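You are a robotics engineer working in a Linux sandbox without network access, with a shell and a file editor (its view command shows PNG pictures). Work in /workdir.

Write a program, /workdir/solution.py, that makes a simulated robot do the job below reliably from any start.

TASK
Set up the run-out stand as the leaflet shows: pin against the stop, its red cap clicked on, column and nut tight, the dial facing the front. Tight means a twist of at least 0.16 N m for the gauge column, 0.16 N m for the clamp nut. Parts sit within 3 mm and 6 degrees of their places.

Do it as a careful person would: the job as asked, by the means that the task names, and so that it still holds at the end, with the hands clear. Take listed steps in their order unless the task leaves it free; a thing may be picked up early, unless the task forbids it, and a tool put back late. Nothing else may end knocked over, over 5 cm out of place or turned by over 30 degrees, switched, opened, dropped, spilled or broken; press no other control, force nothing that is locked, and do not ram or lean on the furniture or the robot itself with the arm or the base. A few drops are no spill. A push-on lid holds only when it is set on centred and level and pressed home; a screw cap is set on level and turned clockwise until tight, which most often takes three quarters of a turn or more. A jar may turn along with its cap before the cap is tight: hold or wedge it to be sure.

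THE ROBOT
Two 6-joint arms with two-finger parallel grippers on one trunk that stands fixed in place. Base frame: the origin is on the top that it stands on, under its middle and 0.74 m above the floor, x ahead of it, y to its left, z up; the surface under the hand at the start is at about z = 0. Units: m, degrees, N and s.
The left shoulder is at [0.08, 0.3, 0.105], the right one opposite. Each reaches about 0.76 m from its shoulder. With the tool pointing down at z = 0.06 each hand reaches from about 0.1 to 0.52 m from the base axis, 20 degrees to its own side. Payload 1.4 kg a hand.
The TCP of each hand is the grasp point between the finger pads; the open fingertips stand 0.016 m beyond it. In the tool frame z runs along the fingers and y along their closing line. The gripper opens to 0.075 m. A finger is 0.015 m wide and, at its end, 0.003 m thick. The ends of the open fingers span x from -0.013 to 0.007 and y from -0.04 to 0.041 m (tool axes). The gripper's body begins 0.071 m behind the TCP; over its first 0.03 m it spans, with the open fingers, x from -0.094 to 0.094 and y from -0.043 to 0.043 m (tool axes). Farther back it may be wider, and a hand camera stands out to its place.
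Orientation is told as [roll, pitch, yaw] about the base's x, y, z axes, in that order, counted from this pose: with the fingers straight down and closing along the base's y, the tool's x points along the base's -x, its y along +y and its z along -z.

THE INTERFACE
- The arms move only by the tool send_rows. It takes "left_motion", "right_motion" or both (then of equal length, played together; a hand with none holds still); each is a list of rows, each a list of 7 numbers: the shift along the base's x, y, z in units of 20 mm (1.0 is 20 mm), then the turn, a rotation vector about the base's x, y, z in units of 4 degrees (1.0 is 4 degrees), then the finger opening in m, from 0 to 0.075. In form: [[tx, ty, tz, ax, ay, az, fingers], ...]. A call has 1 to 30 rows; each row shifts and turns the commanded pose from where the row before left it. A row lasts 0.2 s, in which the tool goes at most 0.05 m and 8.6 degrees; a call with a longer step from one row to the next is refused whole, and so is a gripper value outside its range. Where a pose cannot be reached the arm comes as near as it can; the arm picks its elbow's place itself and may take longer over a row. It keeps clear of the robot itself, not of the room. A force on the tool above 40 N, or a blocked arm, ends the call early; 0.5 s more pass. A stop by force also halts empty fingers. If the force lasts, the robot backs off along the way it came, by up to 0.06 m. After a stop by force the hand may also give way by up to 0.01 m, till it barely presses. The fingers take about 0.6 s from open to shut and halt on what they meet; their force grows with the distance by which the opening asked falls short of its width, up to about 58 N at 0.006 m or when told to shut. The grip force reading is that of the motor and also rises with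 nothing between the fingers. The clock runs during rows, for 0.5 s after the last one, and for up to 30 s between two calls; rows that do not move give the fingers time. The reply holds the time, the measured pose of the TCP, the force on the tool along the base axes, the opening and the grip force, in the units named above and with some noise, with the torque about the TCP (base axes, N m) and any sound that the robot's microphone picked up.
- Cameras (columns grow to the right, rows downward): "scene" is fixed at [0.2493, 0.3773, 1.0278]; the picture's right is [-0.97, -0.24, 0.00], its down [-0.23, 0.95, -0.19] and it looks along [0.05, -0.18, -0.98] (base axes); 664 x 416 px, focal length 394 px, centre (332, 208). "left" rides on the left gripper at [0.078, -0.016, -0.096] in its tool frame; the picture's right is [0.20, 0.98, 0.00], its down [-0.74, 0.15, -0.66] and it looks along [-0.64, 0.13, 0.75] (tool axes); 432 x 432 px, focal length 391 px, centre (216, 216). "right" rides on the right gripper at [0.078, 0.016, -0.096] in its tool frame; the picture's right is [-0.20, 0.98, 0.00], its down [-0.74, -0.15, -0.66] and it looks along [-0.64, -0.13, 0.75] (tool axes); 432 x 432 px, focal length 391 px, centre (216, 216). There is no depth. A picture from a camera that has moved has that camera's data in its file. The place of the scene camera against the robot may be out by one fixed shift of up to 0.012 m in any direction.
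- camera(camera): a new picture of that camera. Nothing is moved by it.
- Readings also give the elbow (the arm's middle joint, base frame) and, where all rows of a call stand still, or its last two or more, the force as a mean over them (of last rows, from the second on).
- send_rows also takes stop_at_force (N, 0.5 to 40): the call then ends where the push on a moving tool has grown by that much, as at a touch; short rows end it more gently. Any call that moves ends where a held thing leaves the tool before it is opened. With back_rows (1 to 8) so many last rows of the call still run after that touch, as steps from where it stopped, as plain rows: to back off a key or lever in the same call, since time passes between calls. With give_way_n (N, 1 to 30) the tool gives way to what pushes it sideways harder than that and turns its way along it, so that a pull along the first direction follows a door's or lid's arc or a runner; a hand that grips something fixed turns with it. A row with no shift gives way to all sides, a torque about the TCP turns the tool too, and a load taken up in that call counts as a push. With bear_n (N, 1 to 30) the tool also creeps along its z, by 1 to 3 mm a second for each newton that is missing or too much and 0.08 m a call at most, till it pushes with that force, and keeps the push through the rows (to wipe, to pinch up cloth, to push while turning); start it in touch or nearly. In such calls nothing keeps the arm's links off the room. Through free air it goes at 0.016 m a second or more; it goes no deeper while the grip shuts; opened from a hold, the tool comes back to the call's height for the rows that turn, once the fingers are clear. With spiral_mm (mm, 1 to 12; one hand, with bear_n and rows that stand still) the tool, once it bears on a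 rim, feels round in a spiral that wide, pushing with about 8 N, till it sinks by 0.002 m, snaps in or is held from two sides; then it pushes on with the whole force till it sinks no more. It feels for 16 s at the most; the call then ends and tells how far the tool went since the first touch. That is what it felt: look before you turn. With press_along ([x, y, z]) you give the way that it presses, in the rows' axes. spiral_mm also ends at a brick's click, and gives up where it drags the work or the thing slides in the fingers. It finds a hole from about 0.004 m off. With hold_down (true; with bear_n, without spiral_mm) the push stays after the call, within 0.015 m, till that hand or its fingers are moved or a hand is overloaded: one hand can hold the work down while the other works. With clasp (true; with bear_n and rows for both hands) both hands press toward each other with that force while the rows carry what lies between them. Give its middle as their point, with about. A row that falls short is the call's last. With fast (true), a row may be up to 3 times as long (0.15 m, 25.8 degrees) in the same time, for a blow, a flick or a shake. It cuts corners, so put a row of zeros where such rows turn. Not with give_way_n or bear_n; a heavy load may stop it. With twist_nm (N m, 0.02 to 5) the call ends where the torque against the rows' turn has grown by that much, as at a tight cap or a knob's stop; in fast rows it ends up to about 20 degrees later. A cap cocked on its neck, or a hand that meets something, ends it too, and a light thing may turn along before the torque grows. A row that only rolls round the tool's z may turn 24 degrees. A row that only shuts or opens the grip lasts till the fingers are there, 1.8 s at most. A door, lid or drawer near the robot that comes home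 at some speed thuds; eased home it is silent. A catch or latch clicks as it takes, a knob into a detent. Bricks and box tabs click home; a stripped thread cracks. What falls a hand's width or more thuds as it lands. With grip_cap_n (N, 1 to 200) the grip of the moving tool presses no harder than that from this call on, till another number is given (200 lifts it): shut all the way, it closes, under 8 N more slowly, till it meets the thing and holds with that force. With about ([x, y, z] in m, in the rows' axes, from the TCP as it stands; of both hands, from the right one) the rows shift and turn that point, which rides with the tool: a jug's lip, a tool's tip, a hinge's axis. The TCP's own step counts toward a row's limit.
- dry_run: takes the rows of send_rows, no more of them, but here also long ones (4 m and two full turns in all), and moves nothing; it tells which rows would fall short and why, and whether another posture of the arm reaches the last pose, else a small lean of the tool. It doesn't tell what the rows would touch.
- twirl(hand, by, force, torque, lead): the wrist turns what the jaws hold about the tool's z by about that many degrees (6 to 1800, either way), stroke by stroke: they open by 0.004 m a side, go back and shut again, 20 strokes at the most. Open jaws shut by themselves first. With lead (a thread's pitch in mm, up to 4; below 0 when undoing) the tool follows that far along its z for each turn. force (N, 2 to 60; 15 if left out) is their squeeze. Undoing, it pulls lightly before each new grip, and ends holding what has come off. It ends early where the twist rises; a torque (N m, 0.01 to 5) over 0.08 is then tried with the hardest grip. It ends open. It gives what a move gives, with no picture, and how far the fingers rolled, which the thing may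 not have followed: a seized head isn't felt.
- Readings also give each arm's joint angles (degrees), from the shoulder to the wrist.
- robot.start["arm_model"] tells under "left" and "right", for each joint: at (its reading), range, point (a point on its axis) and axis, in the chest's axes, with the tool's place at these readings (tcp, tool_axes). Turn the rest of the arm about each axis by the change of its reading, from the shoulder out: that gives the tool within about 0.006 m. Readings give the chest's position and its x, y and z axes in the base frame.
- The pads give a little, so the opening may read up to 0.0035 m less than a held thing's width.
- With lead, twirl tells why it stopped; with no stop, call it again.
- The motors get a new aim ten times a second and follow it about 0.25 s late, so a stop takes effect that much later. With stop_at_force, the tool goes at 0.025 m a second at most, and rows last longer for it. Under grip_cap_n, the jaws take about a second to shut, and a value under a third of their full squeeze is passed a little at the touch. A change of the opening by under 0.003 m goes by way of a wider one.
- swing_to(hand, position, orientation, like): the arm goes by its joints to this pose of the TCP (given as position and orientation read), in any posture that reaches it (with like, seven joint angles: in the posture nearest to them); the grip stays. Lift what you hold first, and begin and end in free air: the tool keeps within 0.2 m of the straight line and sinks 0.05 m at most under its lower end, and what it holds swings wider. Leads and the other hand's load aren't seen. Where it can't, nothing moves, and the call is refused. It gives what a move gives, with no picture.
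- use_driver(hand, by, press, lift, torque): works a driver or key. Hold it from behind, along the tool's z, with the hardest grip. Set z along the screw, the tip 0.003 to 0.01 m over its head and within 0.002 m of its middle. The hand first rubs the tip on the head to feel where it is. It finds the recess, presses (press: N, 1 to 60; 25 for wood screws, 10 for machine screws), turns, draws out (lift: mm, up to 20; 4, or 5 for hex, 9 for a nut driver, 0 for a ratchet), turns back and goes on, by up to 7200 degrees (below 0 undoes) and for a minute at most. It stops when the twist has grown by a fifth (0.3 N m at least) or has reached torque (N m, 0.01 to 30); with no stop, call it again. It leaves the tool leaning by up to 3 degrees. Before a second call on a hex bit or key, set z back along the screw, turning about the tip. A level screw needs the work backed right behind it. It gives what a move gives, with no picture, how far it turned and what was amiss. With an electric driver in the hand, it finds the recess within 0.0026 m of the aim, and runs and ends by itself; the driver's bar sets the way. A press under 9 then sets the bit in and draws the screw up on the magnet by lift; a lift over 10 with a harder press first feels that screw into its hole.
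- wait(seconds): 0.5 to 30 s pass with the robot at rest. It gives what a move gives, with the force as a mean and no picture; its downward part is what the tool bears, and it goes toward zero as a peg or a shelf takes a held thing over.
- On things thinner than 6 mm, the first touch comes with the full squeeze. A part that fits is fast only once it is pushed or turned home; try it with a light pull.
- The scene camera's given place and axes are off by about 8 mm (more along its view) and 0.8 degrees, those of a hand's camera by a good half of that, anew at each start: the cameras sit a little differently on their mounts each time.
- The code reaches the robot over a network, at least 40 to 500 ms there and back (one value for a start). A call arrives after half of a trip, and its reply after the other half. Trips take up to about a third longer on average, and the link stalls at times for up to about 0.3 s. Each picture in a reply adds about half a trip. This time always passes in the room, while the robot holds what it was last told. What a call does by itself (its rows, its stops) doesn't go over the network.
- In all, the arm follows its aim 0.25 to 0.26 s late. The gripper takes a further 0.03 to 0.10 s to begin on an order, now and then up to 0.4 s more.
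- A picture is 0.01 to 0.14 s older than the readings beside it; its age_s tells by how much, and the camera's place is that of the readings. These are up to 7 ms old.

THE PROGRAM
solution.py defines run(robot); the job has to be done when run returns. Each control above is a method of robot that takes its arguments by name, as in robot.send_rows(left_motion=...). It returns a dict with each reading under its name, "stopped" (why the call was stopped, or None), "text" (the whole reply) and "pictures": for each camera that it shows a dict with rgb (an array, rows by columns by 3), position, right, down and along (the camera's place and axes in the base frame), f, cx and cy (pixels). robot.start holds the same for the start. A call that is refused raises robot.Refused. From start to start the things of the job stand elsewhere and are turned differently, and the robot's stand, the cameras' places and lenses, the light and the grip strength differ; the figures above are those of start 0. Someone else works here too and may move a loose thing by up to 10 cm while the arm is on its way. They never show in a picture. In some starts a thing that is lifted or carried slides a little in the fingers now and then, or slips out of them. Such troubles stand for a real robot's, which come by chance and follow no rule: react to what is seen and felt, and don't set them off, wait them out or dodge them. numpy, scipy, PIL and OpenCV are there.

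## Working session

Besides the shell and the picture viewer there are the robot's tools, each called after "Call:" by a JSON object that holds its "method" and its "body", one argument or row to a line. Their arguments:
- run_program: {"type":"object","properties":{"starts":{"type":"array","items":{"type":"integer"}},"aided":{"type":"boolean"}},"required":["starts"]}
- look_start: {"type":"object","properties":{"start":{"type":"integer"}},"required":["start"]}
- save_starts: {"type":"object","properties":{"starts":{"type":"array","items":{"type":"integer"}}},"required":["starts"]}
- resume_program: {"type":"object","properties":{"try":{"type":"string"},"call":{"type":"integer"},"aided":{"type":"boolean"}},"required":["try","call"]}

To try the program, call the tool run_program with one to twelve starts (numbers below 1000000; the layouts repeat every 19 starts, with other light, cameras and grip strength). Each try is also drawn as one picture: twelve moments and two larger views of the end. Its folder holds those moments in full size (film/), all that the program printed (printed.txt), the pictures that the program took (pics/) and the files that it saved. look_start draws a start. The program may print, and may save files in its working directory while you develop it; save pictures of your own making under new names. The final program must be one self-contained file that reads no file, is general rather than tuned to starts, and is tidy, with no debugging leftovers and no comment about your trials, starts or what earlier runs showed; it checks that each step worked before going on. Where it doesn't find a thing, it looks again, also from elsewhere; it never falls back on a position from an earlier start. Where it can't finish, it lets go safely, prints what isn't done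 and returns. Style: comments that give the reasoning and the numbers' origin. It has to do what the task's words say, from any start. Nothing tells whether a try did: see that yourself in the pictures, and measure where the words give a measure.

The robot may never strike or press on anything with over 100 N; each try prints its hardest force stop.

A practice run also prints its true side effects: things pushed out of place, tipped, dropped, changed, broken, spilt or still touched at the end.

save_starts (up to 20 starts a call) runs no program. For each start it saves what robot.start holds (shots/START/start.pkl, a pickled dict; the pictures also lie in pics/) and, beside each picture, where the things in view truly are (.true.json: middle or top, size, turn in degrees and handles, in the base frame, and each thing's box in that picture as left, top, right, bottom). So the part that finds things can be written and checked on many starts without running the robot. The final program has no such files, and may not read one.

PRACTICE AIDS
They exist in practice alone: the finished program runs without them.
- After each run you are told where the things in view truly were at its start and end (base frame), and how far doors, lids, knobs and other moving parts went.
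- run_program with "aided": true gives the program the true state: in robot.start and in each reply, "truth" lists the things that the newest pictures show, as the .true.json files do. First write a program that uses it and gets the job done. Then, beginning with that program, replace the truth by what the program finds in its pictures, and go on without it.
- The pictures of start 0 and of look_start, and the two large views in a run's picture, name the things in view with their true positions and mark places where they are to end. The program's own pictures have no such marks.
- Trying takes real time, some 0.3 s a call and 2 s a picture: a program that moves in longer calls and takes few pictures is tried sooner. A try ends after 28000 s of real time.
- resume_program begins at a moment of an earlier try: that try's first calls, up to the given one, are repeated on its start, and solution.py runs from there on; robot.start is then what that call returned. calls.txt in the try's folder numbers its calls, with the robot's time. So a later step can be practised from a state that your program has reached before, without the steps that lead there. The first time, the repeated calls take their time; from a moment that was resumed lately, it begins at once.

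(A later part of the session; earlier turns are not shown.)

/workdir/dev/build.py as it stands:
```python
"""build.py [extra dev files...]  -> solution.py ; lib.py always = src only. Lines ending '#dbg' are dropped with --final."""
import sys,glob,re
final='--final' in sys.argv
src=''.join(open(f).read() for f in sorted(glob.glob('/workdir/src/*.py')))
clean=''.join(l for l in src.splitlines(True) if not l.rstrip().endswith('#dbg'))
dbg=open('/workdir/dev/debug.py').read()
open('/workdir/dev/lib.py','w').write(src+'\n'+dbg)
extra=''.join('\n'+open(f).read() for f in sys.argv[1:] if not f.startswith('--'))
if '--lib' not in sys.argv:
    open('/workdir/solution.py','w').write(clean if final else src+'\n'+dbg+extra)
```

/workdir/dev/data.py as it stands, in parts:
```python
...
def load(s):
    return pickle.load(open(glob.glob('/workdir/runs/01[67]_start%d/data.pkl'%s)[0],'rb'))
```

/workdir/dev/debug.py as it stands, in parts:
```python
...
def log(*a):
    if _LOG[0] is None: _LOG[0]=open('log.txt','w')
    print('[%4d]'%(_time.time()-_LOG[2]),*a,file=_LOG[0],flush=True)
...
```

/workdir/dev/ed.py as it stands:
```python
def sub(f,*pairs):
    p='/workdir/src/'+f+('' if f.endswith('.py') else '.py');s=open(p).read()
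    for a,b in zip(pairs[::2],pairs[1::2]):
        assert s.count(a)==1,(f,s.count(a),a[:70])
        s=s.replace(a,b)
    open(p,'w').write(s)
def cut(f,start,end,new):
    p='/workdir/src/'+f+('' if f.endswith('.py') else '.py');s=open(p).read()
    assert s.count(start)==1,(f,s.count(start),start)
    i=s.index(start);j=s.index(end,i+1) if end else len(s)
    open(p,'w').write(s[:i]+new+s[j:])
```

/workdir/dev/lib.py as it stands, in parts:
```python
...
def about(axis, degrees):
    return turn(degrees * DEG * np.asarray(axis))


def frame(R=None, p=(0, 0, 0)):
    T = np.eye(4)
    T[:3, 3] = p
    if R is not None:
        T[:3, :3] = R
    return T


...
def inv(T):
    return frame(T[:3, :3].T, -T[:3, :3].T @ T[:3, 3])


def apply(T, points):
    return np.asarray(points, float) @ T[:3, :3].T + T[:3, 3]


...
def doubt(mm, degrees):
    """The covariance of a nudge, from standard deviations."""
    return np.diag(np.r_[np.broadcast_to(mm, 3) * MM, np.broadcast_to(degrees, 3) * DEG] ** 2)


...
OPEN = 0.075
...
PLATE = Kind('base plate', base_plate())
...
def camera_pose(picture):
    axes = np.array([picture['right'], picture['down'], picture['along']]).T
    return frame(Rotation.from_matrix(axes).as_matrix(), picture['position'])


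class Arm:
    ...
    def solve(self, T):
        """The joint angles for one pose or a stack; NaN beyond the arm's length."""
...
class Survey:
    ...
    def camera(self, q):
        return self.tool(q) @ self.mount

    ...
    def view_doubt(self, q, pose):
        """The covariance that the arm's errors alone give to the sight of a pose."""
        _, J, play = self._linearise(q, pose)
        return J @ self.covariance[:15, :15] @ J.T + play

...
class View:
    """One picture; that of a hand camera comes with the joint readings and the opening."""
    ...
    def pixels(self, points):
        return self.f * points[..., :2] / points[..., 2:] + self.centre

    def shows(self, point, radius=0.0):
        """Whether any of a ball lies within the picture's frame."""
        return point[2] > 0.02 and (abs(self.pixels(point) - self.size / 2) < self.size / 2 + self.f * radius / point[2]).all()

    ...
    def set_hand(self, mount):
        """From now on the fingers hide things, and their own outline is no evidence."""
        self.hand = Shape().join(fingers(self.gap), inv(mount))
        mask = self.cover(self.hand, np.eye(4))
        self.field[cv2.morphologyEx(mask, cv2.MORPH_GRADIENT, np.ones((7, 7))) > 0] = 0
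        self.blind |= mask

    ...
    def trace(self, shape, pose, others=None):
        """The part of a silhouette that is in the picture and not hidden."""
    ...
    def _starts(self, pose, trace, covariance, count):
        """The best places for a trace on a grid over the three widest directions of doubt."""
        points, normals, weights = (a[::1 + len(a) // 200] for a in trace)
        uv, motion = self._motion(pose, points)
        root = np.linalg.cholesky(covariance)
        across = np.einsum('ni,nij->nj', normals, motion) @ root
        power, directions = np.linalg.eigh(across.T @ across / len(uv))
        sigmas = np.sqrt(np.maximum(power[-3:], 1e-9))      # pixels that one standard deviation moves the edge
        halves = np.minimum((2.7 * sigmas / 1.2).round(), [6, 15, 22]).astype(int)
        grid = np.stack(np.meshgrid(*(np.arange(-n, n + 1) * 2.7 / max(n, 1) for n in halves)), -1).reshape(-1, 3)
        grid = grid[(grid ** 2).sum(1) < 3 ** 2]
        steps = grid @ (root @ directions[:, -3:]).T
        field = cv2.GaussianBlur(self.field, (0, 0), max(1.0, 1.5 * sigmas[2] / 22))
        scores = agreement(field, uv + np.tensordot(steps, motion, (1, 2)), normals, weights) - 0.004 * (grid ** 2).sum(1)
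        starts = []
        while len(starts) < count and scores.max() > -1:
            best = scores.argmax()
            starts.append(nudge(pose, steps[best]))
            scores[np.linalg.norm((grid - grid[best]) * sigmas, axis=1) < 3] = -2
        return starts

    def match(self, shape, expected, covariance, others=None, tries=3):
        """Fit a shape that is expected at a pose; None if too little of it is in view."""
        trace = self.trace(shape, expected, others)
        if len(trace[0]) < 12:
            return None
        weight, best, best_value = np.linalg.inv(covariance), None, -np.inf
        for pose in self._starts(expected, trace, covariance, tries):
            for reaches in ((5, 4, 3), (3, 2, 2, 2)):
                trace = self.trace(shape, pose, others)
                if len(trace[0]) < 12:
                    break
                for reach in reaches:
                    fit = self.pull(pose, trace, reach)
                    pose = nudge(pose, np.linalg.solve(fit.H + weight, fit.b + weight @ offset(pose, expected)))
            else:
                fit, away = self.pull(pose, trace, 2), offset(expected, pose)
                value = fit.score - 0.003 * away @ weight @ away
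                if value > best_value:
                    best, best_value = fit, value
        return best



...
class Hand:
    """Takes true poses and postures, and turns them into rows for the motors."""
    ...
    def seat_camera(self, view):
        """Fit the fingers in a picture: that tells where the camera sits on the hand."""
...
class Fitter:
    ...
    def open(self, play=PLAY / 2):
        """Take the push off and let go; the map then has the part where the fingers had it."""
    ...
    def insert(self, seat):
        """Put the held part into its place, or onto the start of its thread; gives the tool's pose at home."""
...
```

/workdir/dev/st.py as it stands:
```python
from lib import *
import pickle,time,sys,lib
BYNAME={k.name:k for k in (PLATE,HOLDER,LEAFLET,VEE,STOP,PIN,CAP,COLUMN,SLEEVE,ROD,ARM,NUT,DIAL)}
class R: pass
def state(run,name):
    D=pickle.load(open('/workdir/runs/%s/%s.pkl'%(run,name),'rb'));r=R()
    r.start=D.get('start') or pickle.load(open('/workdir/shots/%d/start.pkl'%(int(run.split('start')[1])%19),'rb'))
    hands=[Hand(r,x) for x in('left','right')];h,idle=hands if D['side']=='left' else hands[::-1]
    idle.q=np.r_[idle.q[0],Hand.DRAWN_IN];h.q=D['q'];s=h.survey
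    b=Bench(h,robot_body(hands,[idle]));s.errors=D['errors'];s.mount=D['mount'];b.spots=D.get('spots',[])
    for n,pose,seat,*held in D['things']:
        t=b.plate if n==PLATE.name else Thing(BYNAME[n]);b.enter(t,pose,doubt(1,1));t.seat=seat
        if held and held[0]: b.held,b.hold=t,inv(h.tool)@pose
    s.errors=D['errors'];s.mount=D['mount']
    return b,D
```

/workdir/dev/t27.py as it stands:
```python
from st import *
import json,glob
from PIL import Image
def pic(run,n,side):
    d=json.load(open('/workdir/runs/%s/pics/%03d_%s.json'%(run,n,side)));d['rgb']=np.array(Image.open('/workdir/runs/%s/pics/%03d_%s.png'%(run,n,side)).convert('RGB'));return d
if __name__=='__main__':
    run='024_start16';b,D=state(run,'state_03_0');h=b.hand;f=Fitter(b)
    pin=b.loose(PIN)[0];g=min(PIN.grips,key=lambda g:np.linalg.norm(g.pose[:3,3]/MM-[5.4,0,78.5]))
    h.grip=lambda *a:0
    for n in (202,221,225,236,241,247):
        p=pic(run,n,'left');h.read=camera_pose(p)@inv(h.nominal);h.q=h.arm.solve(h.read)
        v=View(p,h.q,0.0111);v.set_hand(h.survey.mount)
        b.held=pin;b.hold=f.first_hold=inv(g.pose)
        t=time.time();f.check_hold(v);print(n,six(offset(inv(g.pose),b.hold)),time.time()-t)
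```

View /workdir/tmp/m.png

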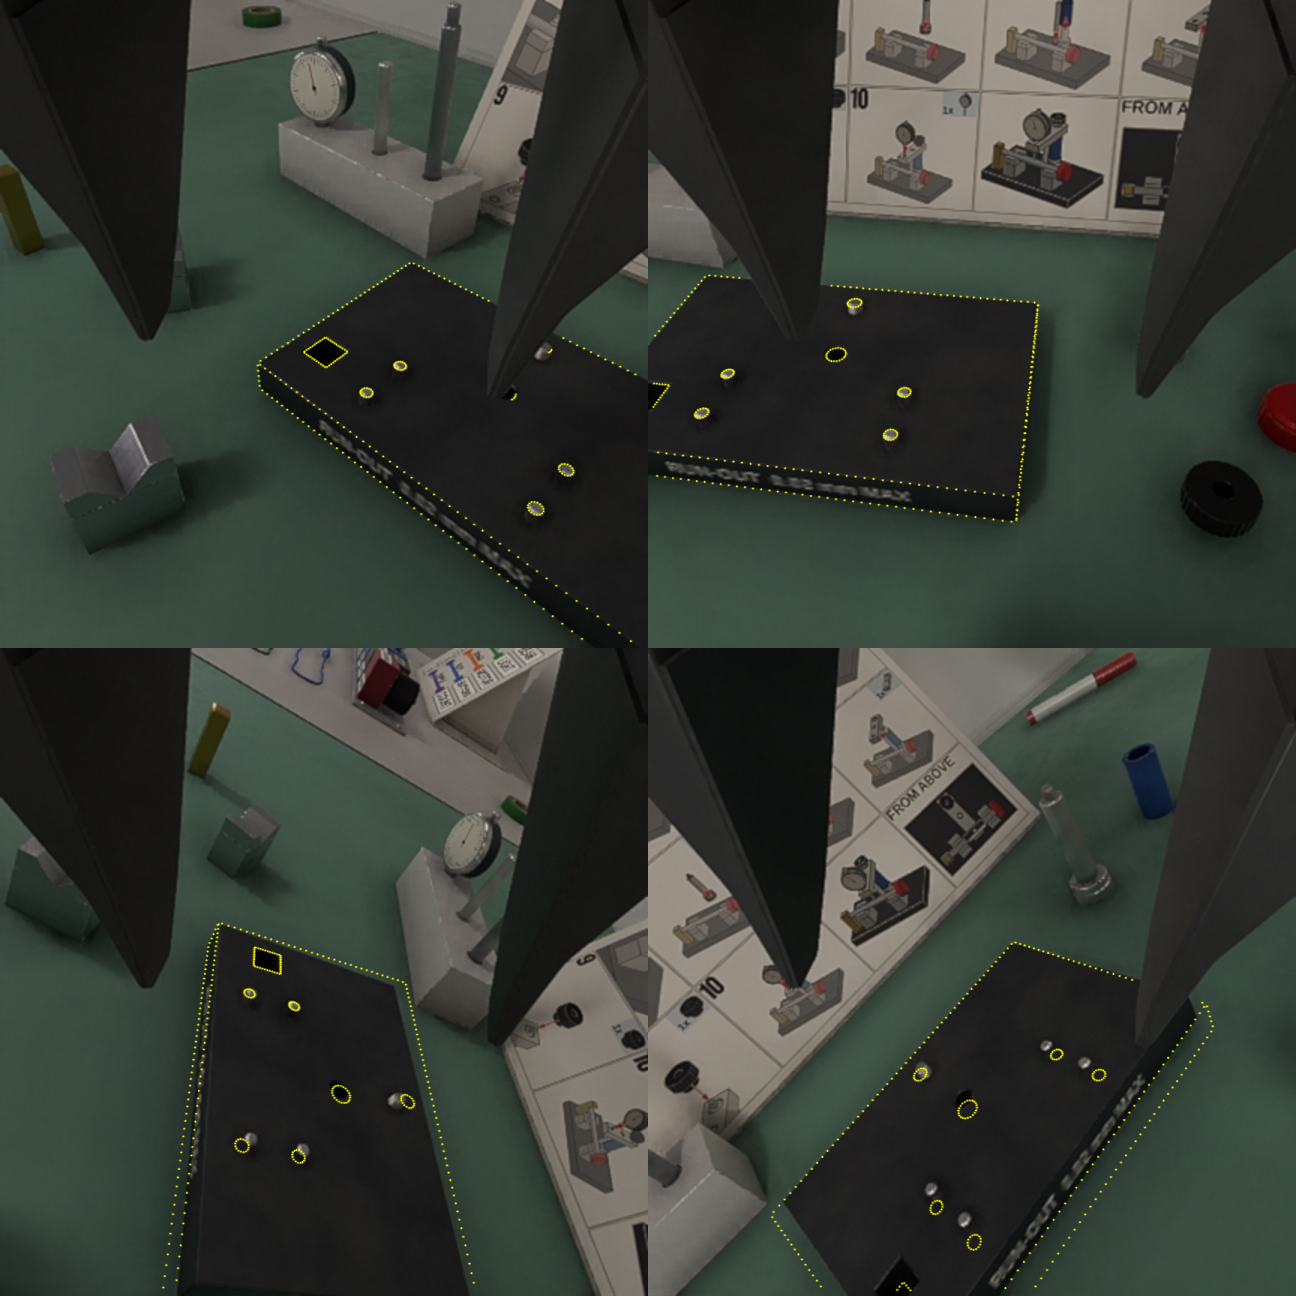

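```bash
cd /workdir; python - <<'E'
import sys; sys.path.insert(0,'dev')
from ed import *
sub('d_view','''        """The best places for a trace on a grid over the three widest directions of doubt."""''',
'''        """The best places for a trace on a grid over the three widest directions of doubt, and the doubt left (pixels)."""''',
'''            scores[np.linalg.norm((grid - grid[best]) * sigmas, axis=1) < 3] = -2
        return starts
''','''            scores[np.linalg.norm((grid - grid[best]) * sigmas, axis=1) < 3] = -2
        return starts, np.sqrt(abs(power[:3].sum()))
''','''        for pose in self._starts(expected, trace, covariance, tries):
            for reaches in ((5, 4, 3), (3, 2, 2, 2)):
''','''        starts, left = self._starts(expected, trace, covariance, tries)
        stages = [(5, 4, 3), (3, 2, 2, 2)]
        log('LEFT %.1f' % left) if LOUD else 0  #dbg
        runs = [(pose, stages) for pose in starts]
        if left > WIDE[0]:      # the edges then have to pull from farther off
            runs += [(pose, [WIDE[1], WIDE[2], *stages]) for pose in starts]
        for pose, stages in runs:
            for reaches in stages:
''')
E
cat >> dev/debug.py <<'E'
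LOUD=False;WIDE=[1e9,(20,16,12),(10,8,6)]
E
python dev/build.py --lib; cat > dev/t29.py <<'E'
from t27 import *
import os
out=[]
for s in (1,4,5,9,11,12,13,14,15,16):
    run='024_start%d'%s
    r=R();r.start=pickle.load(open('/workdir/shots/%d/start.pkl'%s,'rb'))
    if s==9: side,plate='left',frame(about(Z,-128.3),[.2878,.2124,0])
    else:
        D=pickle.load(open('/workdir/runs/%s/state_00_0.pkl'%run,'rb'));side=D['side'];plate=[t[1] for t in D['things'] if t[0]==PLATE.name][0]
    h=Hand(r,side);ns=sorted(int(os.path.basename(p)[:3]) for p in glob.glob('/workdir/runs/%s/pics/0[0-9][0-9]_%s.png'%(run,side)))[1:]
    def view(n,gap=OPEN):
        p=pic(run,n,side);h.read=camera_pose(p)@inv(h.nominal);h.q=h.arm.solve(h.read)
        v=View(p,h.q,gap);v.set_hand(h.survey.mount);return v
    for n,g in zip(ns,(.02,.045,.0748)): h.seat_camera(view(n,g))
    res=[]
    for n in ns[3:]:
        v=view(n);seen=inv(h.survey.camera(v.q))@plate
        if not v.shows(apply(seen,PLATE.middle),0): continue
        cov=doubt([8,8,.5],[.3,.3,4])+h.survey.view_doubt(v.q,plate);row=[]
        for w in ([1e9,0,0],[0,(20,16,12),(10,8,6)],[0,(14,12,10),(8,7,6)],[0,(28,22,17),(13,10,7)]):
            lib.WIDE[:]=w;m=v.match(PLATE.shape,seen,cov,None,2);row.append(m.score if m else 0)
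        tr=v.trace(PLATE.shape,seen)
        res.append(row+[v._starts(seen,tr,cov,1)[1]])
    res=np.array(res);print(s,len(res),(res[:,:4]>.7).sum(0),res[:,:4].mean(0),'left',np.percentile(res[:,4],[0,50,100]),flush=True)
E
cd tmp; time python ../dev/t29.py
```

```text
1 9 [7 9 9 9] [0.76 0.83 0.83 0.83] left [1.49 2.11 3.4 ]
4 11 [11 11 11 11] [0.85 0.86 0.86 0.86] left [1.29 2.57 3.79]
5 10 [10 10 10 10] [0.87 0.87 0.87 0.87] left [0.57 1.34 1.8 ]
9 9 [3 9 8 9] [0.63 0.87 0.84 0.87] left [1.01 1.81 1.99]
11 9 [8 9 9 9] [0.87 0.88 0.88 0.88] left [1.34 2.44 4.27]
12 10 [ 9 10 10 10] [0.83 0.87 0.87 0.87] left [1.2  2.02 4.13]
13 8 [7 7 7 7] [0.81 0.82 0.82 0.82] left [0.84 1.29 1.62]
14 8 [8 8 8 8] [0.84 0.84 0.84 0.84] left [0.51 1.3  1.66]
15 8 [8 8 8 8] [0.84 0.84 0.85 0.84] left [0.25 1.08 1.4 ]
16 11 [11 11 11 11] [0.88 0.88 0.88 0.89] left [1.41 2.23 4.35]
real	2m57.029s
user	3m43.273s
sys	0m29.362s
```

```bash
cd /workdir; python - <<'E'
import sys; sys.path.insert(0,'dev')
from ed import *
sub('d_view','''        """The best places for a trace on a grid over the three widest directions of doubt, and the doubt left (pixels)."""''',
'''        """The best places for a trace on a grid over the three widest directions of doubt, and the widest in pixels."""''',
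'return starts, np.sqrt(abs(power[:3].sum()))','return starts, sigmas[2]',
'''        starts, left = self._starts(expected, trace, covariance, tries)
        stages = [(5, 4, 3), (3, 2, 2, 2)]
        log('LEFT %.1f' % left) if LOUD else 0  #dbg
        runs = [(pose, stages) for pose in starts]
        if left > WIDE[0]:      # the edges then have to pull from farther off
            runs += [(pose, [WIDE[1], WIDE[2], *stages]) for pose in starts]
        for pose, stages in runs:
            for reaches in stages:
''','''        starts, sigma = self._starts(expected, trace, covariance, tries)
        stages = (20, 16, 12), (10, 8, 6), (5, 4, 3), (3, 2, 2, 2)      # how far the edges pull, in pixels
        # A wide grid is too coarse for a large shape, so its best start is also tried with the longer pulls.
        for pose, first in [(pose, 2) for pose in starts] + [(starts[0], 0)] * int(sigma > WIDE[0] and shape.spread > 0.05):
            for reaches in stages[first:]:
''')
sub('d_view','int(sigma > WIDE[0] and shape.spread > 0.05)','int(sigma > WIDE[0] and np.ptp(trace[0], axis=0).max() > 0.12)')
E
python dev/build.py --lib; sed -i 's/for w in (\[1e9,0,0\].*/for w in ([1e9,0,0],[0,0,0]):/; s/res\[:,:4\]/res[:,:2]/g; s/res\[:,4\]/res[:,2]/' dev/t29.py; cd tmp; time python ../dev/t29.py
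```

```text
1 9 [7 9] [0.76 0.83] left [22.66 24.22 29.86]
4 11 [11 11] [0.85 0.86] left [21.11 27.19 32.16]
5 10 [10 10] [0.87 0.87] left [16.63 22.3  24.17]
9 9 [3 9] [0.63 0.87] left [22.23 24.69 25.82]
11 9 [8 9] [0.87 0.88] left [21.95 24.61 33.1 ]
12 10 [ 9 10] [0.83 0.87] left [20.18 25.53 29.34]
13 8 [7 7] [0.82 0.82] left [17.03 21.45 32.26]
14 8 [8 8] [0.84 0.84] left [19.43 21.26 23.6 ]
15 8 [8 8] [0.83 0.83] left [17.84 21.48 26.61]
16 11 [11 11] [0.88 0.88] left [21.85 23.34 30.07]
real	1m26.977s
user	1m55.352s
sys	0m18.205s
```

```bash
cd /workdir; sed -i 's/sigma > WIDE\[0\]/sigma > 8/' src/d_view.py; sed -i '/^LOUD=False/d' dev/debug.py; python dev/build.py; python -m pyflakes solution.py 2>/dev/null | head; python -c "import solution"; cp -r src tmp/src_025
```

```text
(no output)
```

Call:
{"method": "run_program", "body": {
  "starts": [0,2,3,6,7,8,9,10,11,12,17,18],
  "aided": true
}}

```text
start 0: the program ran to its end; ended at 1557 s after 980 calls; force stops 0; side effects: none; picture: runs/025_start0/film.png
truly, at the start (base frame, m): stand base middle [0.325, 0.173, 0.016], turned -108.0 degrees; vee block middle [0.261, 0.344, 0.02], turned -147.0 degrees; vee block middle [0.321, 0.44, 0.02], turned -16.0 degrees; end stop middle [0.414, 0.373, 0.031], turned -122.0 degrees; stepped test pin middle [0.549, 0.313, 0.083], turned -104.0 degrees; guide rod middle [0.562, 0.365, 0.065], turned -104.0 degrees; height sleeve middle [0.261, -0.055, 0.025], turned -171.0 degrees; gauge arm middle [0.106, 0.077, 0.008], turned 132.0 degrees; dial gauge middle [0.578, 0.433, 0.061], turned -92.0 degrees; turning cap middle [0.144, 0.002, 0.009], turned -136.0 degrees; gauge column middle [0.226, 0.0, 0.045], turned -128.0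 degrees; clamp nut middle [0.182, 0.055, 0.01], turned -149.0 degrees; gauge holder middle [0.564, 0.373, 0.023], turned -104.0 degrees; marker pen middle [0.262, -0.346, 0.009], turned -165.0 degrees; leaflet middle [0.607, 0.029, 0.133], turned -135.0 degrees
truly, at the end (base frame, m): stand base middle [0.325, 0.173, 0.016], turned -108.0 degrees; vee block middle [0.307, 0.226, 0.043], turned 72.0 degrees; vee block middle [0.279, 0.141, 0.043], turned -108.0 degrees; end stop middle [0.319, 0.265, 0.042], turned -18.0 degrees; stepped test pin middle [0.294, 0.186, 0.059], turned 162.0 degrees; guide rod middle [0.333, 0.171, 0.058], turned -141.0 degrees; gauge arm middle [0.331, 0.172, 0.097], turned -109.0 degrees; dial gauge middle [0.293, 0.185, 0.12], turned -108.0 degrees; turning cap middle [0.271, 0.118, 0.059], turned 162.0 degrees; gauge column middle [0.367, 0.159, 0.068], turned 4.0 degrees; clamp nut middle [0.367, 0.159, 0.116], turned -180.0 degrees; marker pen middle [0.262, -0.346, 0.009], turned -165.0 degrees; worn wheel middle [-0.12, -0.474, 0.007], turned -135.0 degrees
vee block: the part has slipped out of the fingers
vee block: the vee block is not where it was
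dial gauge: the dial gauge does not sit right
The stand is set up.

start 2: the program ran to its end; ended at 2110 s after 1551 calls; force stops 0; side effects: none; picture: runs/025_start2/film.png
truly, at the start (base frame, m): stand base middle [0.321, 0.173, 0.016], turned -112.0 degrees; vee block middle [0.295, 0.39, 0.02], turned -127.0 degrees; vee block middle [0.341, 0.502, 0.02], turned -85.0 degrees; end stop middle [0.427, 0.51, 0.031], turned -93.0 degrees; stepped test pin middle [0.563, 0.254, 0.083], turned -125.0 degrees; guide rod middle [0.594, 0.298, 0.065], turned -125.0 degrees; height sleeve middle [0.114, 0.053, 0.025], turned -108.0 degrees; gauge arm middle [0.128, 0.182, 0.008], turned 127.0 degrees; dial gauge middle [0.634, 0.355, 0.061], turned -113.0 degrees; turning cap middle [0.053, 0.107, 0.009], turned -169.0 degrees; clamp nut middle [0.159, 0.108, 0.01], turned -159.0 degrees; marker pen middle [0.262, -0.346, 0.009], turned -165.0 degrees; gauge holder middle [0.599, 0.304, 0.023], turned -125.0 degrees; leaflet middle [0.583, 0.024, 0.133], turned -141.0 degrees
truly, at the end (base frame, m): stand base middle [0.321, 0.173, 0.016], turned -112.0 degrees; vee block middle [0.305, 0.227, 0.043], turned -112.0 degrees; vee block middle [0.272, 0.144, 0.043], turned 68.0 degrees; end stop middle [0.321, 0.264, 0.042], turned -22.0 degrees; stepped test pin middle [0.289, 0.186, 0.059], turned 158.0 degrees; guide rod middle [0.328, 0.17, 0.058], turned -143.0 degrees; height sleeve middle [0.362, 0.156, 0.065], turned -55.0 degrees; gauge arm middle [0.326, 0.171, 0.096], turned -112.0 degrees; dial gauge middle [0.288, 0.186, 0.12], turned -112.0 degrees; turning cap middle [0.263, 0.12, 0.059], turned 158.0 degrees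; gauge column middle [0.361, 0.157, 0.068], turned -137.0 degrees; clamp nut middle [0.361, 0.157, 0.119], turned 1.0 degrees; marker pen middle [0.262, -0.346, 0.009], turned -165.0 degrees; worn wheel middle [-0.12, -0.474, 0.007], turned -135.0 degrees
vee block: the vee block has turned in the fingers
vee block: the vee block is not where it was
gauge arm: the arm did not get through: left hand out of reach, approached as far as the ar
gauge arm: no grip on the gauge arm is within reach
gauge arm: the gauge arm is not where it was
gauge arm: no grip on the gauge arm is within reach
gauge arm: the gauge arm is not where it was
gauge arm: no grip on the gauge arm is within reach
gauge arm: the gauge arm is not where it was
gauge arm: no grip on the gauge arm is within reach
gauge arm: the gauge arm is not where it was
dial gauge: the dial gauge does not sit right
dial gauge: the dial gauge does not sit right
The stand is set up.

start 3: the program ran to its end; ended at 1338 s after 798 calls; force stops 0; side effects: none; picture: runs/025_start3/film.png
truly, at the start (base frame, m): stand base middle [0.289, 0.195, 0.016], turned -125.0 degrees; vee block middle [0.429, 0.274, 0.02], turned -160.0 degrees; vee block middle [0.425, 0.417, 0.02], turned -39.0 degrees; end stop middle [0.43, 0.537, 0.031], turned -159.0 degrees; stepped test pin middle [0.467, 0.15, 0.083], turned -124.0 degrees; guide rod middle [0.497, 0.195, 0.065], turned -124.0 degrees; height sleeve middle [0.339, -0.036, 0.025], turned -122.0 degrees; gauge arm middle [0.074, 0.136, 0.008], turned 105.0 degrees; dial gauge middle [0.536, 0.253, 0.061], turned -112.0 degrees; turning cap middle [0.217, -0.037, 0.009], turned -152.0 degrees; gauge column middle [0.381, 0.006, 0.045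], turned -119.0 degrees; clamp nut middle [0.222, 0.041, 0.01], turned -145.0 degrees; marker pen middle [0.262, -0.346, 0.009], turned -165.0 degrees; gauge holder middle [0.502, 0.201, 0.023], turned -124.0 degrees; leaflet middle [0.562, -0.004, 0.133], turned -133.0 degrees
truly, at the end (base frame, m): stand base middle [0.289, 0.195, 0.016], turned -125.0 degrees; vee block middle [0.287, 0.251, 0.043], turned -125.0 degrees; vee block middle [0.235, 0.178, 0.043], turned 55.0 degrees; end stop middle [0.31, 0.284, 0.042], turned 145.0 degrees; stepped test pin middle [0.262, 0.216, 0.059], turned 145.0 degrees; guide rod middle [0.295, 0.19, 0.058], turned -131.0 degrees; height sleeve middle [0.325, 0.169, 0.065], turned -95.0 degrees; gauge arm middle [0.293, 0.191, 0.097], turned -124.0 degrees; dial gauge middle [0.261, 0.213, 0.12], turned -126.0 degrees; turning cap middle [0.221, 0.157, 0.059], turned 145.0 degrees; gauge column middle [0.325, 0.169, 0.068], turned -47.0 degrees; clamp nut middle [0.325, 0.169, 0.116], turned -144.0 degrees; marker pen middle [0.262, -0.346, 0.009], turned -165.0 degrees; gauge holder middle [0.502, 0.201, 0.023], turned -124.0 degrees; worn wheel middle [-0.12, -0.474, 0.007], turned -135.0 degrees
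The stand is set up.

start 6: the program ran to its end; ended at 1282 s after 793 calls; force stops 0; side effects: none; picture: runs/025_start6/film.png
truly, at the start (base frame, m): stand base middle [0.318, 0.183, 0.016], turned -135.0 degrees; vee block middle [0.358, 0.395, 0.02], turned -108.0 degrees; vee block middle [0.441, 0.372, 0.02], turned -24.0 degrees; stepped test pin middle [0.486, 0.24, 0.083], turned -144.0 degrees; guide rod middle [0.53, 0.272, 0.065], turned -144.0 degrees; height sleeve middle [0.238, -0.017, 0.025], turned -151.0 degrees; gauge arm middle [0.059, 0.104, 0.008], turned 109.0 degrees; dial gauge middle [0.587, 0.313, 0.061], turned -132.0 degrees; turning cap middle [0.121, 0.0, 0.009], turned -148.0 degrees; gauge column middle [0.316, 0.017, 0.045], turned -161.0 degrees; clamp nut middle [0.137, 0.19, 0.01], turned -135.0 degrees; marker pen middle [0.262, -0.346, 0.009], turned -165.0 degrees; gauge holder middle [0.536, 0.276, 0.023], turned -144.0 degrees; leaflet middle [0.545, 0.007, 0.133], turned -126.0 degrees
truly, at the end (base frame, m): stand base middle [0.318, 0.183, 0.016], turned -135.0 degrees; vee block middle [0.325, 0.239, 0.043], turned -135.0 degrees; vee block middle [0.262, 0.175, 0.043], turned 45.0 degrees; end stop middle [0.354, 0.268, 0.042], turned -135.0 degrees; stepped test pin middle [0.296, 0.209, 0.059], turned 135.0 degrees; guide rod middle [0.324, 0.178, 0.058], turned 163.0 degrees; height sleeve middle [0.349, 0.152, 0.065], turned -120.0 degrees; gauge arm middle [0.323, 0.179, 0.097], turned -136.0 degrees; dial gauge middle [0.295, 0.208, 0.12], turned -133.0 degrees; turning cap middle [0.245, 0.158, 0.059], turned 135.0 degrees; gauge column middle [0.349, 0.152, 0.068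], turned -40.0 degrees; clamp nut middle [0.349, 0.152, 0.116], turned 170.0 degrees; marker pen middle [0.262, -0.346, 0.009], turned -165.0 degrees; gauge holder middle [0.536, 0.276, 0.023], turned -144.0 degrees; leaflet middle [0.545, 0.007, 0.133], turned -126.0 degrees
The stand is set up.

start 7: the program ran to its end; ended at 1283 s after 734 calls; force stops 0; side effects: none; picture: runs/025_start7/film.png
truly, at the start (base frame, m): stand base middle [0.355, 0.121, 0.016], turned -148.0 degrees; vee block middle [0.224, 0.319, 0.02], turned -102.0 degrees; vee block middle [0.372, 0.367, 0.02], turned -53.0 degrees; end stop middle [0.509, 0.429, 0.031], turned -153.0 degrees; stepped test pin middle [0.471, 0.259, 0.083], turned -157.0 degrees; guide rod middle [0.521, 0.28, 0.065], turned -157.0 degrees; height sleeve middle [0.309, -0.127, 0.025], turned -173.0 degrees; gauge arm middle [0.059, 0.143, 0.008], turned 163.0 degrees; dial gauge middle [0.585, 0.307, 0.061], turned -145.0 degrees; turning cap middle [0.131, -0.074, 0.009], turned -110.0 degrees; gauge column middle [0.28, -0.075, 0.045], turned -155.0 degrees; clamp nut middle [0.212, 0.025, 0.01], turned -174.0 degrees; marker pen middle [0.262, -0.417, 0.009], turned -165.0 degrees; leaflet middle [0.545, -0.013, 0.133], turned -132.0 degrees; gauge holder middle [0.528, 0.283, 0.023], turned -157.0 degrees
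truly, at the end (base frame, m): stand base middle [0.355, 0.121, 0.016], turned -148.0 degrees; vee block middle [0.299, 0.126, 0.043], turned -148.0 degrees; vee block middle [0.375, 0.174, 0.043], turned 32.0 degrees; end stop middle [0.409, 0.196, 0.042], turned 122.0 degrees; stepped test pin middle [0.339, 0.151, 0.059], turned 122.0 degrees; guide rod middle [0.359, 0.114, 0.058], turned 152.0 degrees; height sleeve middle [0.378, 0.084, 0.065], turned 173.0 degrees; gauge arm middle [0.035, 0.141, 0.008], turned 169.0 degrees; dial gauge middle [0.585, 0.307, 0.061], turned -145.0 degrees; turning cap middle [0.278, 0.113, 0.059], turned 122.0 degrees; gauge column middle [0.378, 0.084, 0.068], turned -39.0 degrees; clamp nut middle [0.212, 0.025, 0.01], turned -174.0 degrees; marker pen middle [0.262, -0.417, 0.009], turned -165.0 degrees; gauge holder middle [0.528, 0.283, 0.023], turned -157.0 degrees; worn wheel middle [-0.12, -0.544, 0.007], turned -135.0 degrees; leaflet middle [0.545, -0.013, 0.133], turned -132.0 degrees
vee block: the part has slipped out of the fingers
gauge column: the part has slipped out of the fingers
gauge arm: no grip on the gauge arm is within reach
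gauge arm: no grip on the gauge arm is within reach
gauge arm: the gauge arm is not where it was
gauge arm: no grip on the gauge arm is within reach
gauge arm: the arm cannot get at the gauge arm
gauge arm: no grip on the gauge arm is within reach
gauge arm: the arm cannot get at the gauge arm
gauge arm: no grip on the gauge arm is within reach
gauge arm: the arm cannot get at the gauge arm
gave up on the gauge arm
Not fitted: gauge arm, clamp nut, dial gauge

start 8: the program ran to its end; ended at 1669 s after 1130 calls; force stops 1, the hardest at 42 N; side effects: none; picture: runs/025_start8/film.png
truly, at the start (base frame, m): stand base middle [0.286, 0.224, 0.016], turned -164.0 degrees; vee block middle [0.346, 0.391, 0.02], turned -127.0 degrees; vee block middle [0.412, 0.459, 0.02], turned -57.0 degrees; end stop middle [0.51, 0.487, 0.031], turned -158.0 degrees; stepped test pin middle [0.483, 0.314, 0.083], turned -164.0 degrees; guide rod middle [0.535, 0.33, 0.065], turned -164.0 degrees; height sleeve middle [0.141, -0.058, 0.025], turned -101.0 degrees; gauge arm middle [0.075, 0.106, 0.008], turned 146.0 degrees; dial gauge middle [0.602, 0.349, 0.061], turned -152.0 degrees; turning cap middle [0.225, 0.009, 0.009], turned -154.0 degrees; gauge column middle [0.336, 0.059, 0.045], turned -111.0 degrees; clamp nut middle [0.178, 0.071, 0.01], turned -134.0 degrees; marker pen middle [0.262, -0.346, 0.009], turned -165.0 degrees; leaflet middle [0.55, 0.029, 0.133], turned -124.0 degrees
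truly, at the end (base frame, m): stand base middle [0.286, 0.224, 0.016], turned -164.0 degrees; vee block middle [0.32, 0.269, 0.043], turned -164.0 degrees; vee block middle [0.233, 0.244, 0.043], turned 16.0 degrees; end stop middle [0.358, 0.28, 0.042], turned -164.0 degrees; stepped test pin middle [0.131, 0.514, 0.006], turned -91.0 degrees; guide rod middle [0.535, 0.33, 0.065], turned -164.0 degrees; height sleeve middle [0.141, -0.058, 0.025], turned -101.0 degrees; gauge arm middle [0.075, 0.106, 0.008], turned 146.0 degrees; dial gauge middle [0.602, 0.349, 0.061], turned -152.0 degrees; turning cap middle [0.405, 0.535, 0.009], turned -55.0 degrees; gauge column middle [0.336, 0.059, 0.045], turned -111.0 degrees; clamp nut middle [0.178, 0.071, 0.01], turned -134.0 degrees; marker pen middle [0.262, -0.346, 0.009], turned -165.0 degrees; gauge holder middle [0.542, 0.332, 0.023], turned -164.0 degrees
red cap: the arm cannot bring the red cap to its place
red cap: the arm cannot bring the red cap to its place
red cap: the arm cannot bring the red cap to its place
red cap: the arm cannot bring the red cap to its place
red cap: the arm cannot bring the red cap to its place
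red cap: the arm cannot bring the red cap to its place
red cap: the red cap does not sit right
red cap: the cap does not click
red cap: the cap does not click
test pin: the test pin is not where it was
test pin: the test pin is not to be found
test pin: the test pin is not where it was
test pin: the arm did not get through: stopped in row 1 (left hand): the force on the tool
test pin: the arm cannot bring the test pin to its place
test pin: the test pin has turned in the fingers
test pin: the arm cannot bring the test pin to its place
test pin: the test pin has turned in the fingers
test pin: the arm cannot bring the test pin to its place
test pin: the test pin has turned in the fingers
gave up on the test pin
Not fitted: test pin, red cap, gauge column, height sleeve, guide rod, gauge arm, clamp nut, dial gauge

start 9: the program ran to its end; ended at 1373 s after 854 calls; force stops 0; side effects: none; picture: runs/025_start9/film.png
truly, at the start (base frame, m): stand base middle [0.3, 0.216, 0.016], turned -126.0 degrees; vee block middle [0.23, 0.381, 0.02], turned -141.0 degrees; vee block middle [0.388, 0.418, 0.02], turned -69.0 degrees; end stop middle [0.426, 0.537, 0.031], turned -125.0 degrees; stepped test pin middle [0.492, 0.25, 0.083], turned -132.0 degrees; guide rod middle [0.528, 0.29, 0.065], turned -132.0 degrees; height sleeve middle [0.193, -0.042, 0.025], turned -126.0 degrees; gauge arm middle [0.084, 0.164, 0.008], turned 143.0 degrees; dial gauge middle [0.575, 0.342, 0.061], turned -120.0 degrees; turning cap middle [0.166, 0.017, 0.009], turned -125.0 degrees; gauge column middle [0.243, 0.037, 0.045], turned -155.0 degrees; clamp nut middle [0.149, 0.091, 0.01], turned -144.0 degrees; marker pen middle [0.262, -0.346, 0.009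], turned -165.0 degrees; leaflet middle [0.497, 0.012, 0.133], turned -127.0 degrees
truly, at the end (base frame, m): stand base middle [0.3, 0.216, 0.016], turned -126.0 degrees; vee block middle [0.3, 0.272, 0.043], turned -126.0 degrees; vee block middle [0.247, 0.2, 0.043], turned -126.0 degrees; end stop middle [0.324, 0.304, 0.042], turned -126.0 degrees; stepped test pin middle [0.274, 0.237, 0.059], turned 144.0 degrees; guide rod middle [0.307, 0.211, 0.058], turned -172.0 degrees; height sleeve middle [0.336, 0.19, 0.065], turned -88.0 degrees; gauge arm middle [0.306, 0.212, 0.097], turned -127.0 degrees; dial gauge middle [0.274, 0.236, 0.12], turned -126.0 degrees; turning cap middle [0.232, 0.18, 0.059], turned 144.0 degrees; gauge column middle [0.336, 0.19, 0.068], turned -69.0 degrees; clamp nut middle [0.336, 0.19, 0.116], turned -157.0 degrees; marker pen middle [0.262, -0.346, 0.009], turned -165.0 degrees; worn wheel middle [-0.12, -0.474, 0.007], turned -135.0 degrees; leaflet middle [0.497, 0.012, 0.133], turned -127.0 degrees; gauge holder middle [0.533, 0.296, 0.023], turned -132.0 degrees
dial gauge: the dial gauge does not sit right
The stand is set up.

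start 10: the program ran to its end; ended at 1393 s after 1018 calls; force stops 0; side effects: none; picture: runs/025_start10/film.png
truly, at the start (base frame, m): stand base middle [0.393, -0.176, 0.016], turned -67.0 degrees; vee block middle [0.178, -0.145, 0.02], turned -2.0 degrees; vee block middle [0.112, -0.169, 0.02], turned 55.0 degrees; end stop middle [0.145, 0.042, 0.031], turned -72.0 degrees; stepped test pin middle [0.298, -0.022, 0.083], turned -59.0 degrees; guide rod middle [0.27, 0.025, 0.065], turned -59.0 degrees; height sleeve middle [0.648, -0.25, 0.025], turned -26.0 degrees; gauge arm middle [0.371, -0.408, 0.008], turned -168.0 degrees; dial gauge middle [0.234, 0.085, 0.061], turned -47.0 degrees; turning cap middle [0.512, -0.423, 0.009], turned -17.0 degrees; gauge column middle [0.556, -0.277, 0.045], turned -29.0 degrees; clamp nut middle [0.454, -0.365, 0.01], turned -67.0 degrees; gauge holder middle [0.266, 0.032, 0.023], turned -59.0 degrees; leaflet middle [0.584, 0.016, 0.133], turned -42.0 degrees; insulating tape middle [0.057, 0.594, 0.01], turned -45.0 degrees
truly, at the end (base frame, m): stand base middle [0.393, -0.176, 0.016], turned -67.0 degrees; vee block middle [0.344, -0.148, 0.043], turned 113.0 degrees; vee block middle [0.379, -0.231, 0.043], turned -67.0 degrees; end stop middle [0.328, -0.111, 0.042], turned -157.0 degrees; stepped test pin middle [0.361, -0.187, 0.059], turned -157.0 degrees; guide rod middle [0.401, -0.173, 0.058], turned -100.0 degrees; height sleeve middle [0.434, -0.159, 0.065], turned -3.0 degrees; gauge arm middle [0.399, -0.174, 0.097], turned -67.0 degrees; dial gauge middle [0.362, -0.189, 0.12], turned -66.0 degrees; turning cap middle [0.389, -0.253, 0.059], turned -157.0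 degrees; gauge column middle [0.433, -0.159, 0.068], turned 33.0 degrees; clamp nut middle [0.433, -0.159, 0.116], turned -104.0 degrees; gauge holder middle [0.266, 0.031, 0.023], turned -59.0 degrees
dial gauge: the dial gauge does not sit right
The stand is set up.

start 11: the program ran to its end; ended at 1375 s after 934 calls; force stops 0; side effects: none; picture: runs/025_start11/film.png
truly, at the start (base frame, m): stand base middle [0.302, 0.205, 0.016], turned -110.0 degrees; vee block middle [0.314, 0.42, 0.02], turned -139.0 degrees; vee block middle [0.418, 0.432, 0.02], turned -23.0 degrees; end stop middle [0.475, 0.488, 0.031], turned -103.0 degrees; stepped test pin middle [0.476, 0.343, 0.083], turned -145.0 degrees; guide rod middle [0.52, 0.374, 0.065], turned -145.0 degrees; height sleeve middle [0.122, -0.049, 0.025], turned -128.0 degrees; gauge arm middle [0.081, 0.135, 0.008], turned 167.0 degrees; dial gauge middle [0.577, 0.414, 0.061], turned -133.0 degrees; turning cap middle [0.114, 0.038, 0.009], turned -119.0 degrees; gauge column middle [0.246, -0.015, 0.045], turned -120.0 degrees; clamp nut middle [0.19, 0.062, 0.01], turned -116.0 degrees; leaflet middle [0.496, -0.014, 0.133], turned -147.0 degrees; gauge holder middle [0.526, 0.379, 0.023], turned -145.0 degrees
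truly, at the end (base frame, m): stand base middle [0.302, 0.205, 0.016], turned -110.0 degrees; vee block middle [0.285, 0.259, 0.043], turned -110.0 degrees; vee block middle [0.254, 0.175, 0.043], turned -110.0 degrees; end stop middle [0.299, 0.296, 0.042], turned -20.0 degrees; stepped test pin middle [0.27, 0.219, 0.059], turned 160.0 degrees; guide rod middle [0.309, 0.202, 0.058], turned -168.0 degrees; gauge arm middle [0.307, 0.202, 0.097], turned -110.0 degrees; dial gauge middle [0.269, 0.216, 0.12], turned -110.0 degrees; turning cap middle [0.246, 0.152, 0.059], turned 160.0 degrees; clamp nut middle [0.343, 0.19, 0.116], turned -88.0 degrees; marker pen middle [0.262, -0.346, 0.009], turned -165.0 degrees; worn wheel middle [-0.12, -0.474, 0.007], turned -135.0 degrees; leaflet middle [0.496, -0.014, 0.133], turned -147.0 degrees; gauge holder middle [0.526, 0.379, 0.023], turned -145.0 degrees
gauge arm: no grip on the gauge arm is within reach
gauge arm: no grip on the gauge arm is within reach
gauge arm: the gauge arm is not where it was
The stand is set up.

start 12: the program ran to its end; ended at 1526 s after 863 calls; force stops 0; side effects: none; picture: runs/025_start12/film.png
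truly, at the start (base frame, m): stand base middle [0.293, 0.118, 0.016], turned -130.0 degrees; vee block middle [0.398, 0.305, 0.02], turned -116.0 degrees; vee block middle [0.327, 0.379, 0.02], turned -32.0 degrees; end stop middle [0.391, 0.446, 0.031], turned -140.0 degrees; stepped test pin middle [0.525, 0.191, 0.083], turned -99.0 degrees; guide rod middle [0.533, 0.245, 0.065], turned -99.0 degrees; height sleeve middle [0.154, 0.024, 0.025], turned -132.0 degrees; gauge arm middle [0.108, 0.181, 0.008], turned 170.0 degrees; dial gauge middle [0.544, 0.314, 0.061], turned -87.0 degrees; turning cap middle [0.101, 0.006, 0.009], turned -125.0 degrees; gauge column middle [0.331, -0.04, 0.045], turned -134.0 degrees; clamp nut middle [0.231, -0.06, 0.01], turned -162.0 degrees; gauge holder middle [0.535, 0.253, 0.023], turned -99.0 degrees; marker pen middle [0.262, -0.417, 0.009], turned -165.0 degrees; leaflet middle [0.575, 0.001, 0.133], turned -132.0 degrees
truly, at the end (base frame, m): stand base middle [0.293, 0.118, 0.016], turned -130.0 degrees; vee block middle [0.296, 0.174, 0.043], turned -130.0 degrees; vee block middle [0.238, 0.105, 0.043], turned -130.0 degrees; end stop middle [0.321, 0.204, 0.042], turned 140.0 degrees; stepped test pin middle [0.268, 0.141, 0.059], turned 140.0 degrees; guide rod middle [0.299, 0.112, 0.058], turned -123.0 degrees; height sleeve middle [0.326, 0.089, 0.065], turned -94.0 degrees; gauge arm middle [0.297, 0.114, 0.097], turned -130.0 degrees; dial gauge middle [0.267, 0.14, 0.12], turned -130.0 degrees; turning cap middle [0.222, 0.086, 0.059], turned 140.0 degrees; gauge column middle [0.326, 0.089, 0.068], turned -171.0 degrees; clamp nut middle [0.326, 0.089, 0.116], turned -151.0 degrees; marker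 pen middle [0.262, -0.417, 0.009], turned -165.0 degrees; gauge holder middle [0.535, 0.253, 0.023], turned -99.0 degrees; worn wheel middle [-0.12, -0.544, 0.007], turned -135.0 degrees
dial gauge: the dial gauge does not sit right
The stand is set up.

start 17: the program ran to its end; ended at 1443 s after 874 calls; force stops 0; side effects: none; picture: runs/025_start17/film.png
truly, at the start (base frame, m): stand base middle [0.366, 0.15, 0.016], turned -131.0 degrees; vee block middle [0.455, 0.262, 0.02], turned -121.0 degrees; vee block middle [0.397, 0.388, 0.02], turned -76.0 degrees; end stop middle [0.56, 0.317, 0.031], turned -117.0 degrees; stepped test pin middle [0.564, 0.19, 0.083], turned -123.0 degrees; guide rod middle [0.594, 0.236, 0.065], turned -123.0 degrees; height sleeve middle [0.103, -0.017, 0.025], turned -125.0 degrees; gauge arm middle [0.146, 0.159, 0.008], turned 157.0 degrees; dial gauge middle [0.631, 0.294, 0.061], turned -111.0 degrees; turning cap middle [0.236, -0.061, 0.009], turned -99.0 degrees; gauge column middle [0.414, -0.009, 0.045], turned -127.0 degrees; clamp nut middle [0.309, -0.045, 0.01], turned -172.0 degrees; marker pen middle [0.297, -0.382, 0.009], turned -165.0 degrees; gauge holder middle [0.598, 0.242, 0.023], turned -123.0 degrees; leaflet middle [0.577, -0.038, 0.133], turned -134.0 degrees
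truly, at the end (base frame, m): stand base middle [0.366, 0.15, 0.016], turned -131.0 degrees; vee block middle [0.371, 0.207, 0.043], turned -131.0 degrees; vee block middle [0.311, 0.139, 0.043], turned -132.0 degrees; end stop middle [0.396, 0.236, 0.042], turned -41.0 degrees; stepped test pin middle [0.341, 0.173, 0.059], turned 139.0 degrees; guide rod middle [0.373, 0.145, 0.058], turned -159.0 degrees; height sleeve middle [0.4, 0.121, 0.065], turned -62.0 degrees; gauge arm middle [0.371, 0.147, 0.096], turned -132.0 degrees; dial gauge middle [0.341, 0.174, 0.12], turned -132.0 degrees; turning cap middle [0.294, 0.119, 0.06], turned 139.0 degrees; gauge column middle [0.399, 0.121, 0.068], turned -49.0 degrees; clamp nut middle [0.399, 0.121, 0.117], turned 12.0 degrees; marker pen middle [0.297, -0.382, 0.009], turned -165.0 degrees; gauge holder middle [0.598, 0.242, 0.023], turned -123.0 degrees
vee block: the vee block is not where it was
dial gauge: the dial gauge does not sit right
The stand is set up.

start 18: the program ran to its end; ended at 1273 s after 856 calls; force stops 0; side effects: none; picture: runs/025_start18/film.png
truly, at the start (base frame, m): stand base middle [0.341, 0.173, 0.016], turned -156.0 degrees; vee block middle [0.249, 0.325, 0.02], turned -117.0 degrees; vee block middle [0.312, 0.459, 0.02], turned -78.0 degrees; end stop middle [0.574, 0.47, 0.031], turned -152.0 degrees; stepped test pin middle [0.551, 0.248, 0.083], turned -143.0 degrees; guide rod middle [0.594, 0.28, 0.065], turned -143.0 degrees; height sleeve middle [0.084, 0.026, 0.025], turned -171.0 degrees; gauge arm middle [0.113, 0.188, 0.008], turned 152.0 degrees; dial gauge middle [0.65, 0.322, 0.061], turned -131.0 degrees; turning cap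 middle [0.135, -0.011, 0.009], turned -127.0 degrees; gauge column middle [0.223, 0.003, 0.045], turned -122.0 degrees; clamp nut middle [0.131, 0.111, 0.01], turned -151.0 degrees; marker pen middle [0.262, -0.346, 0.009], turned -165.0 degrees; gauge holder middle [0.6, 0.285, 0.023], turned -143.0 degrees; leaflet middle [0.571, 0.0, 0.133], turned -136.0 degrees
truly, at the end (base frame, m): stand base middle [0.341, 0.173, 0.016], turned -156.0 degrees; vee block middle [0.369, 0.222, 0.043], turned -156.0 degrees; vee block middle [0.286, 0.186, 0.043], turned -156.0 degrees; end stop middle [0.405, 0.238, 0.042], turned -156.0 degrees; stepped test pin middle [0.329, 0.205, 0.059], turned 114.0 degrees; guide rod middle [0.344, 0.165, 0.058], turned 172.0 degrees; gauge arm middle [0.343, 0.167, 0.097], turned -156.0 degrees; dial gauge middle [0.327, 0.204, 0.12], turned -156.0 degrees; turning cap middle [0.264, 0.176, 0.059], turned 114.0 degrees; clamp nut middle [0.359, 0.133, 0.116], turned -149.0 degrees; marker pen middle [0.262, -0.346, 0.009], turned -165.0 degrees; worn wheel middle [-0.12, -0.474, 0.007], turned -135.0 degrees; gauge holder middle [0.601, 0.285, 0.023], turned -143.0 degrees
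gauge arm: no grip on the gauge arm is within reach
gauge arm: no grip on the gauge arm is within reach
gauge arm: the gauge arm is not where it was
The stand is set up.
```

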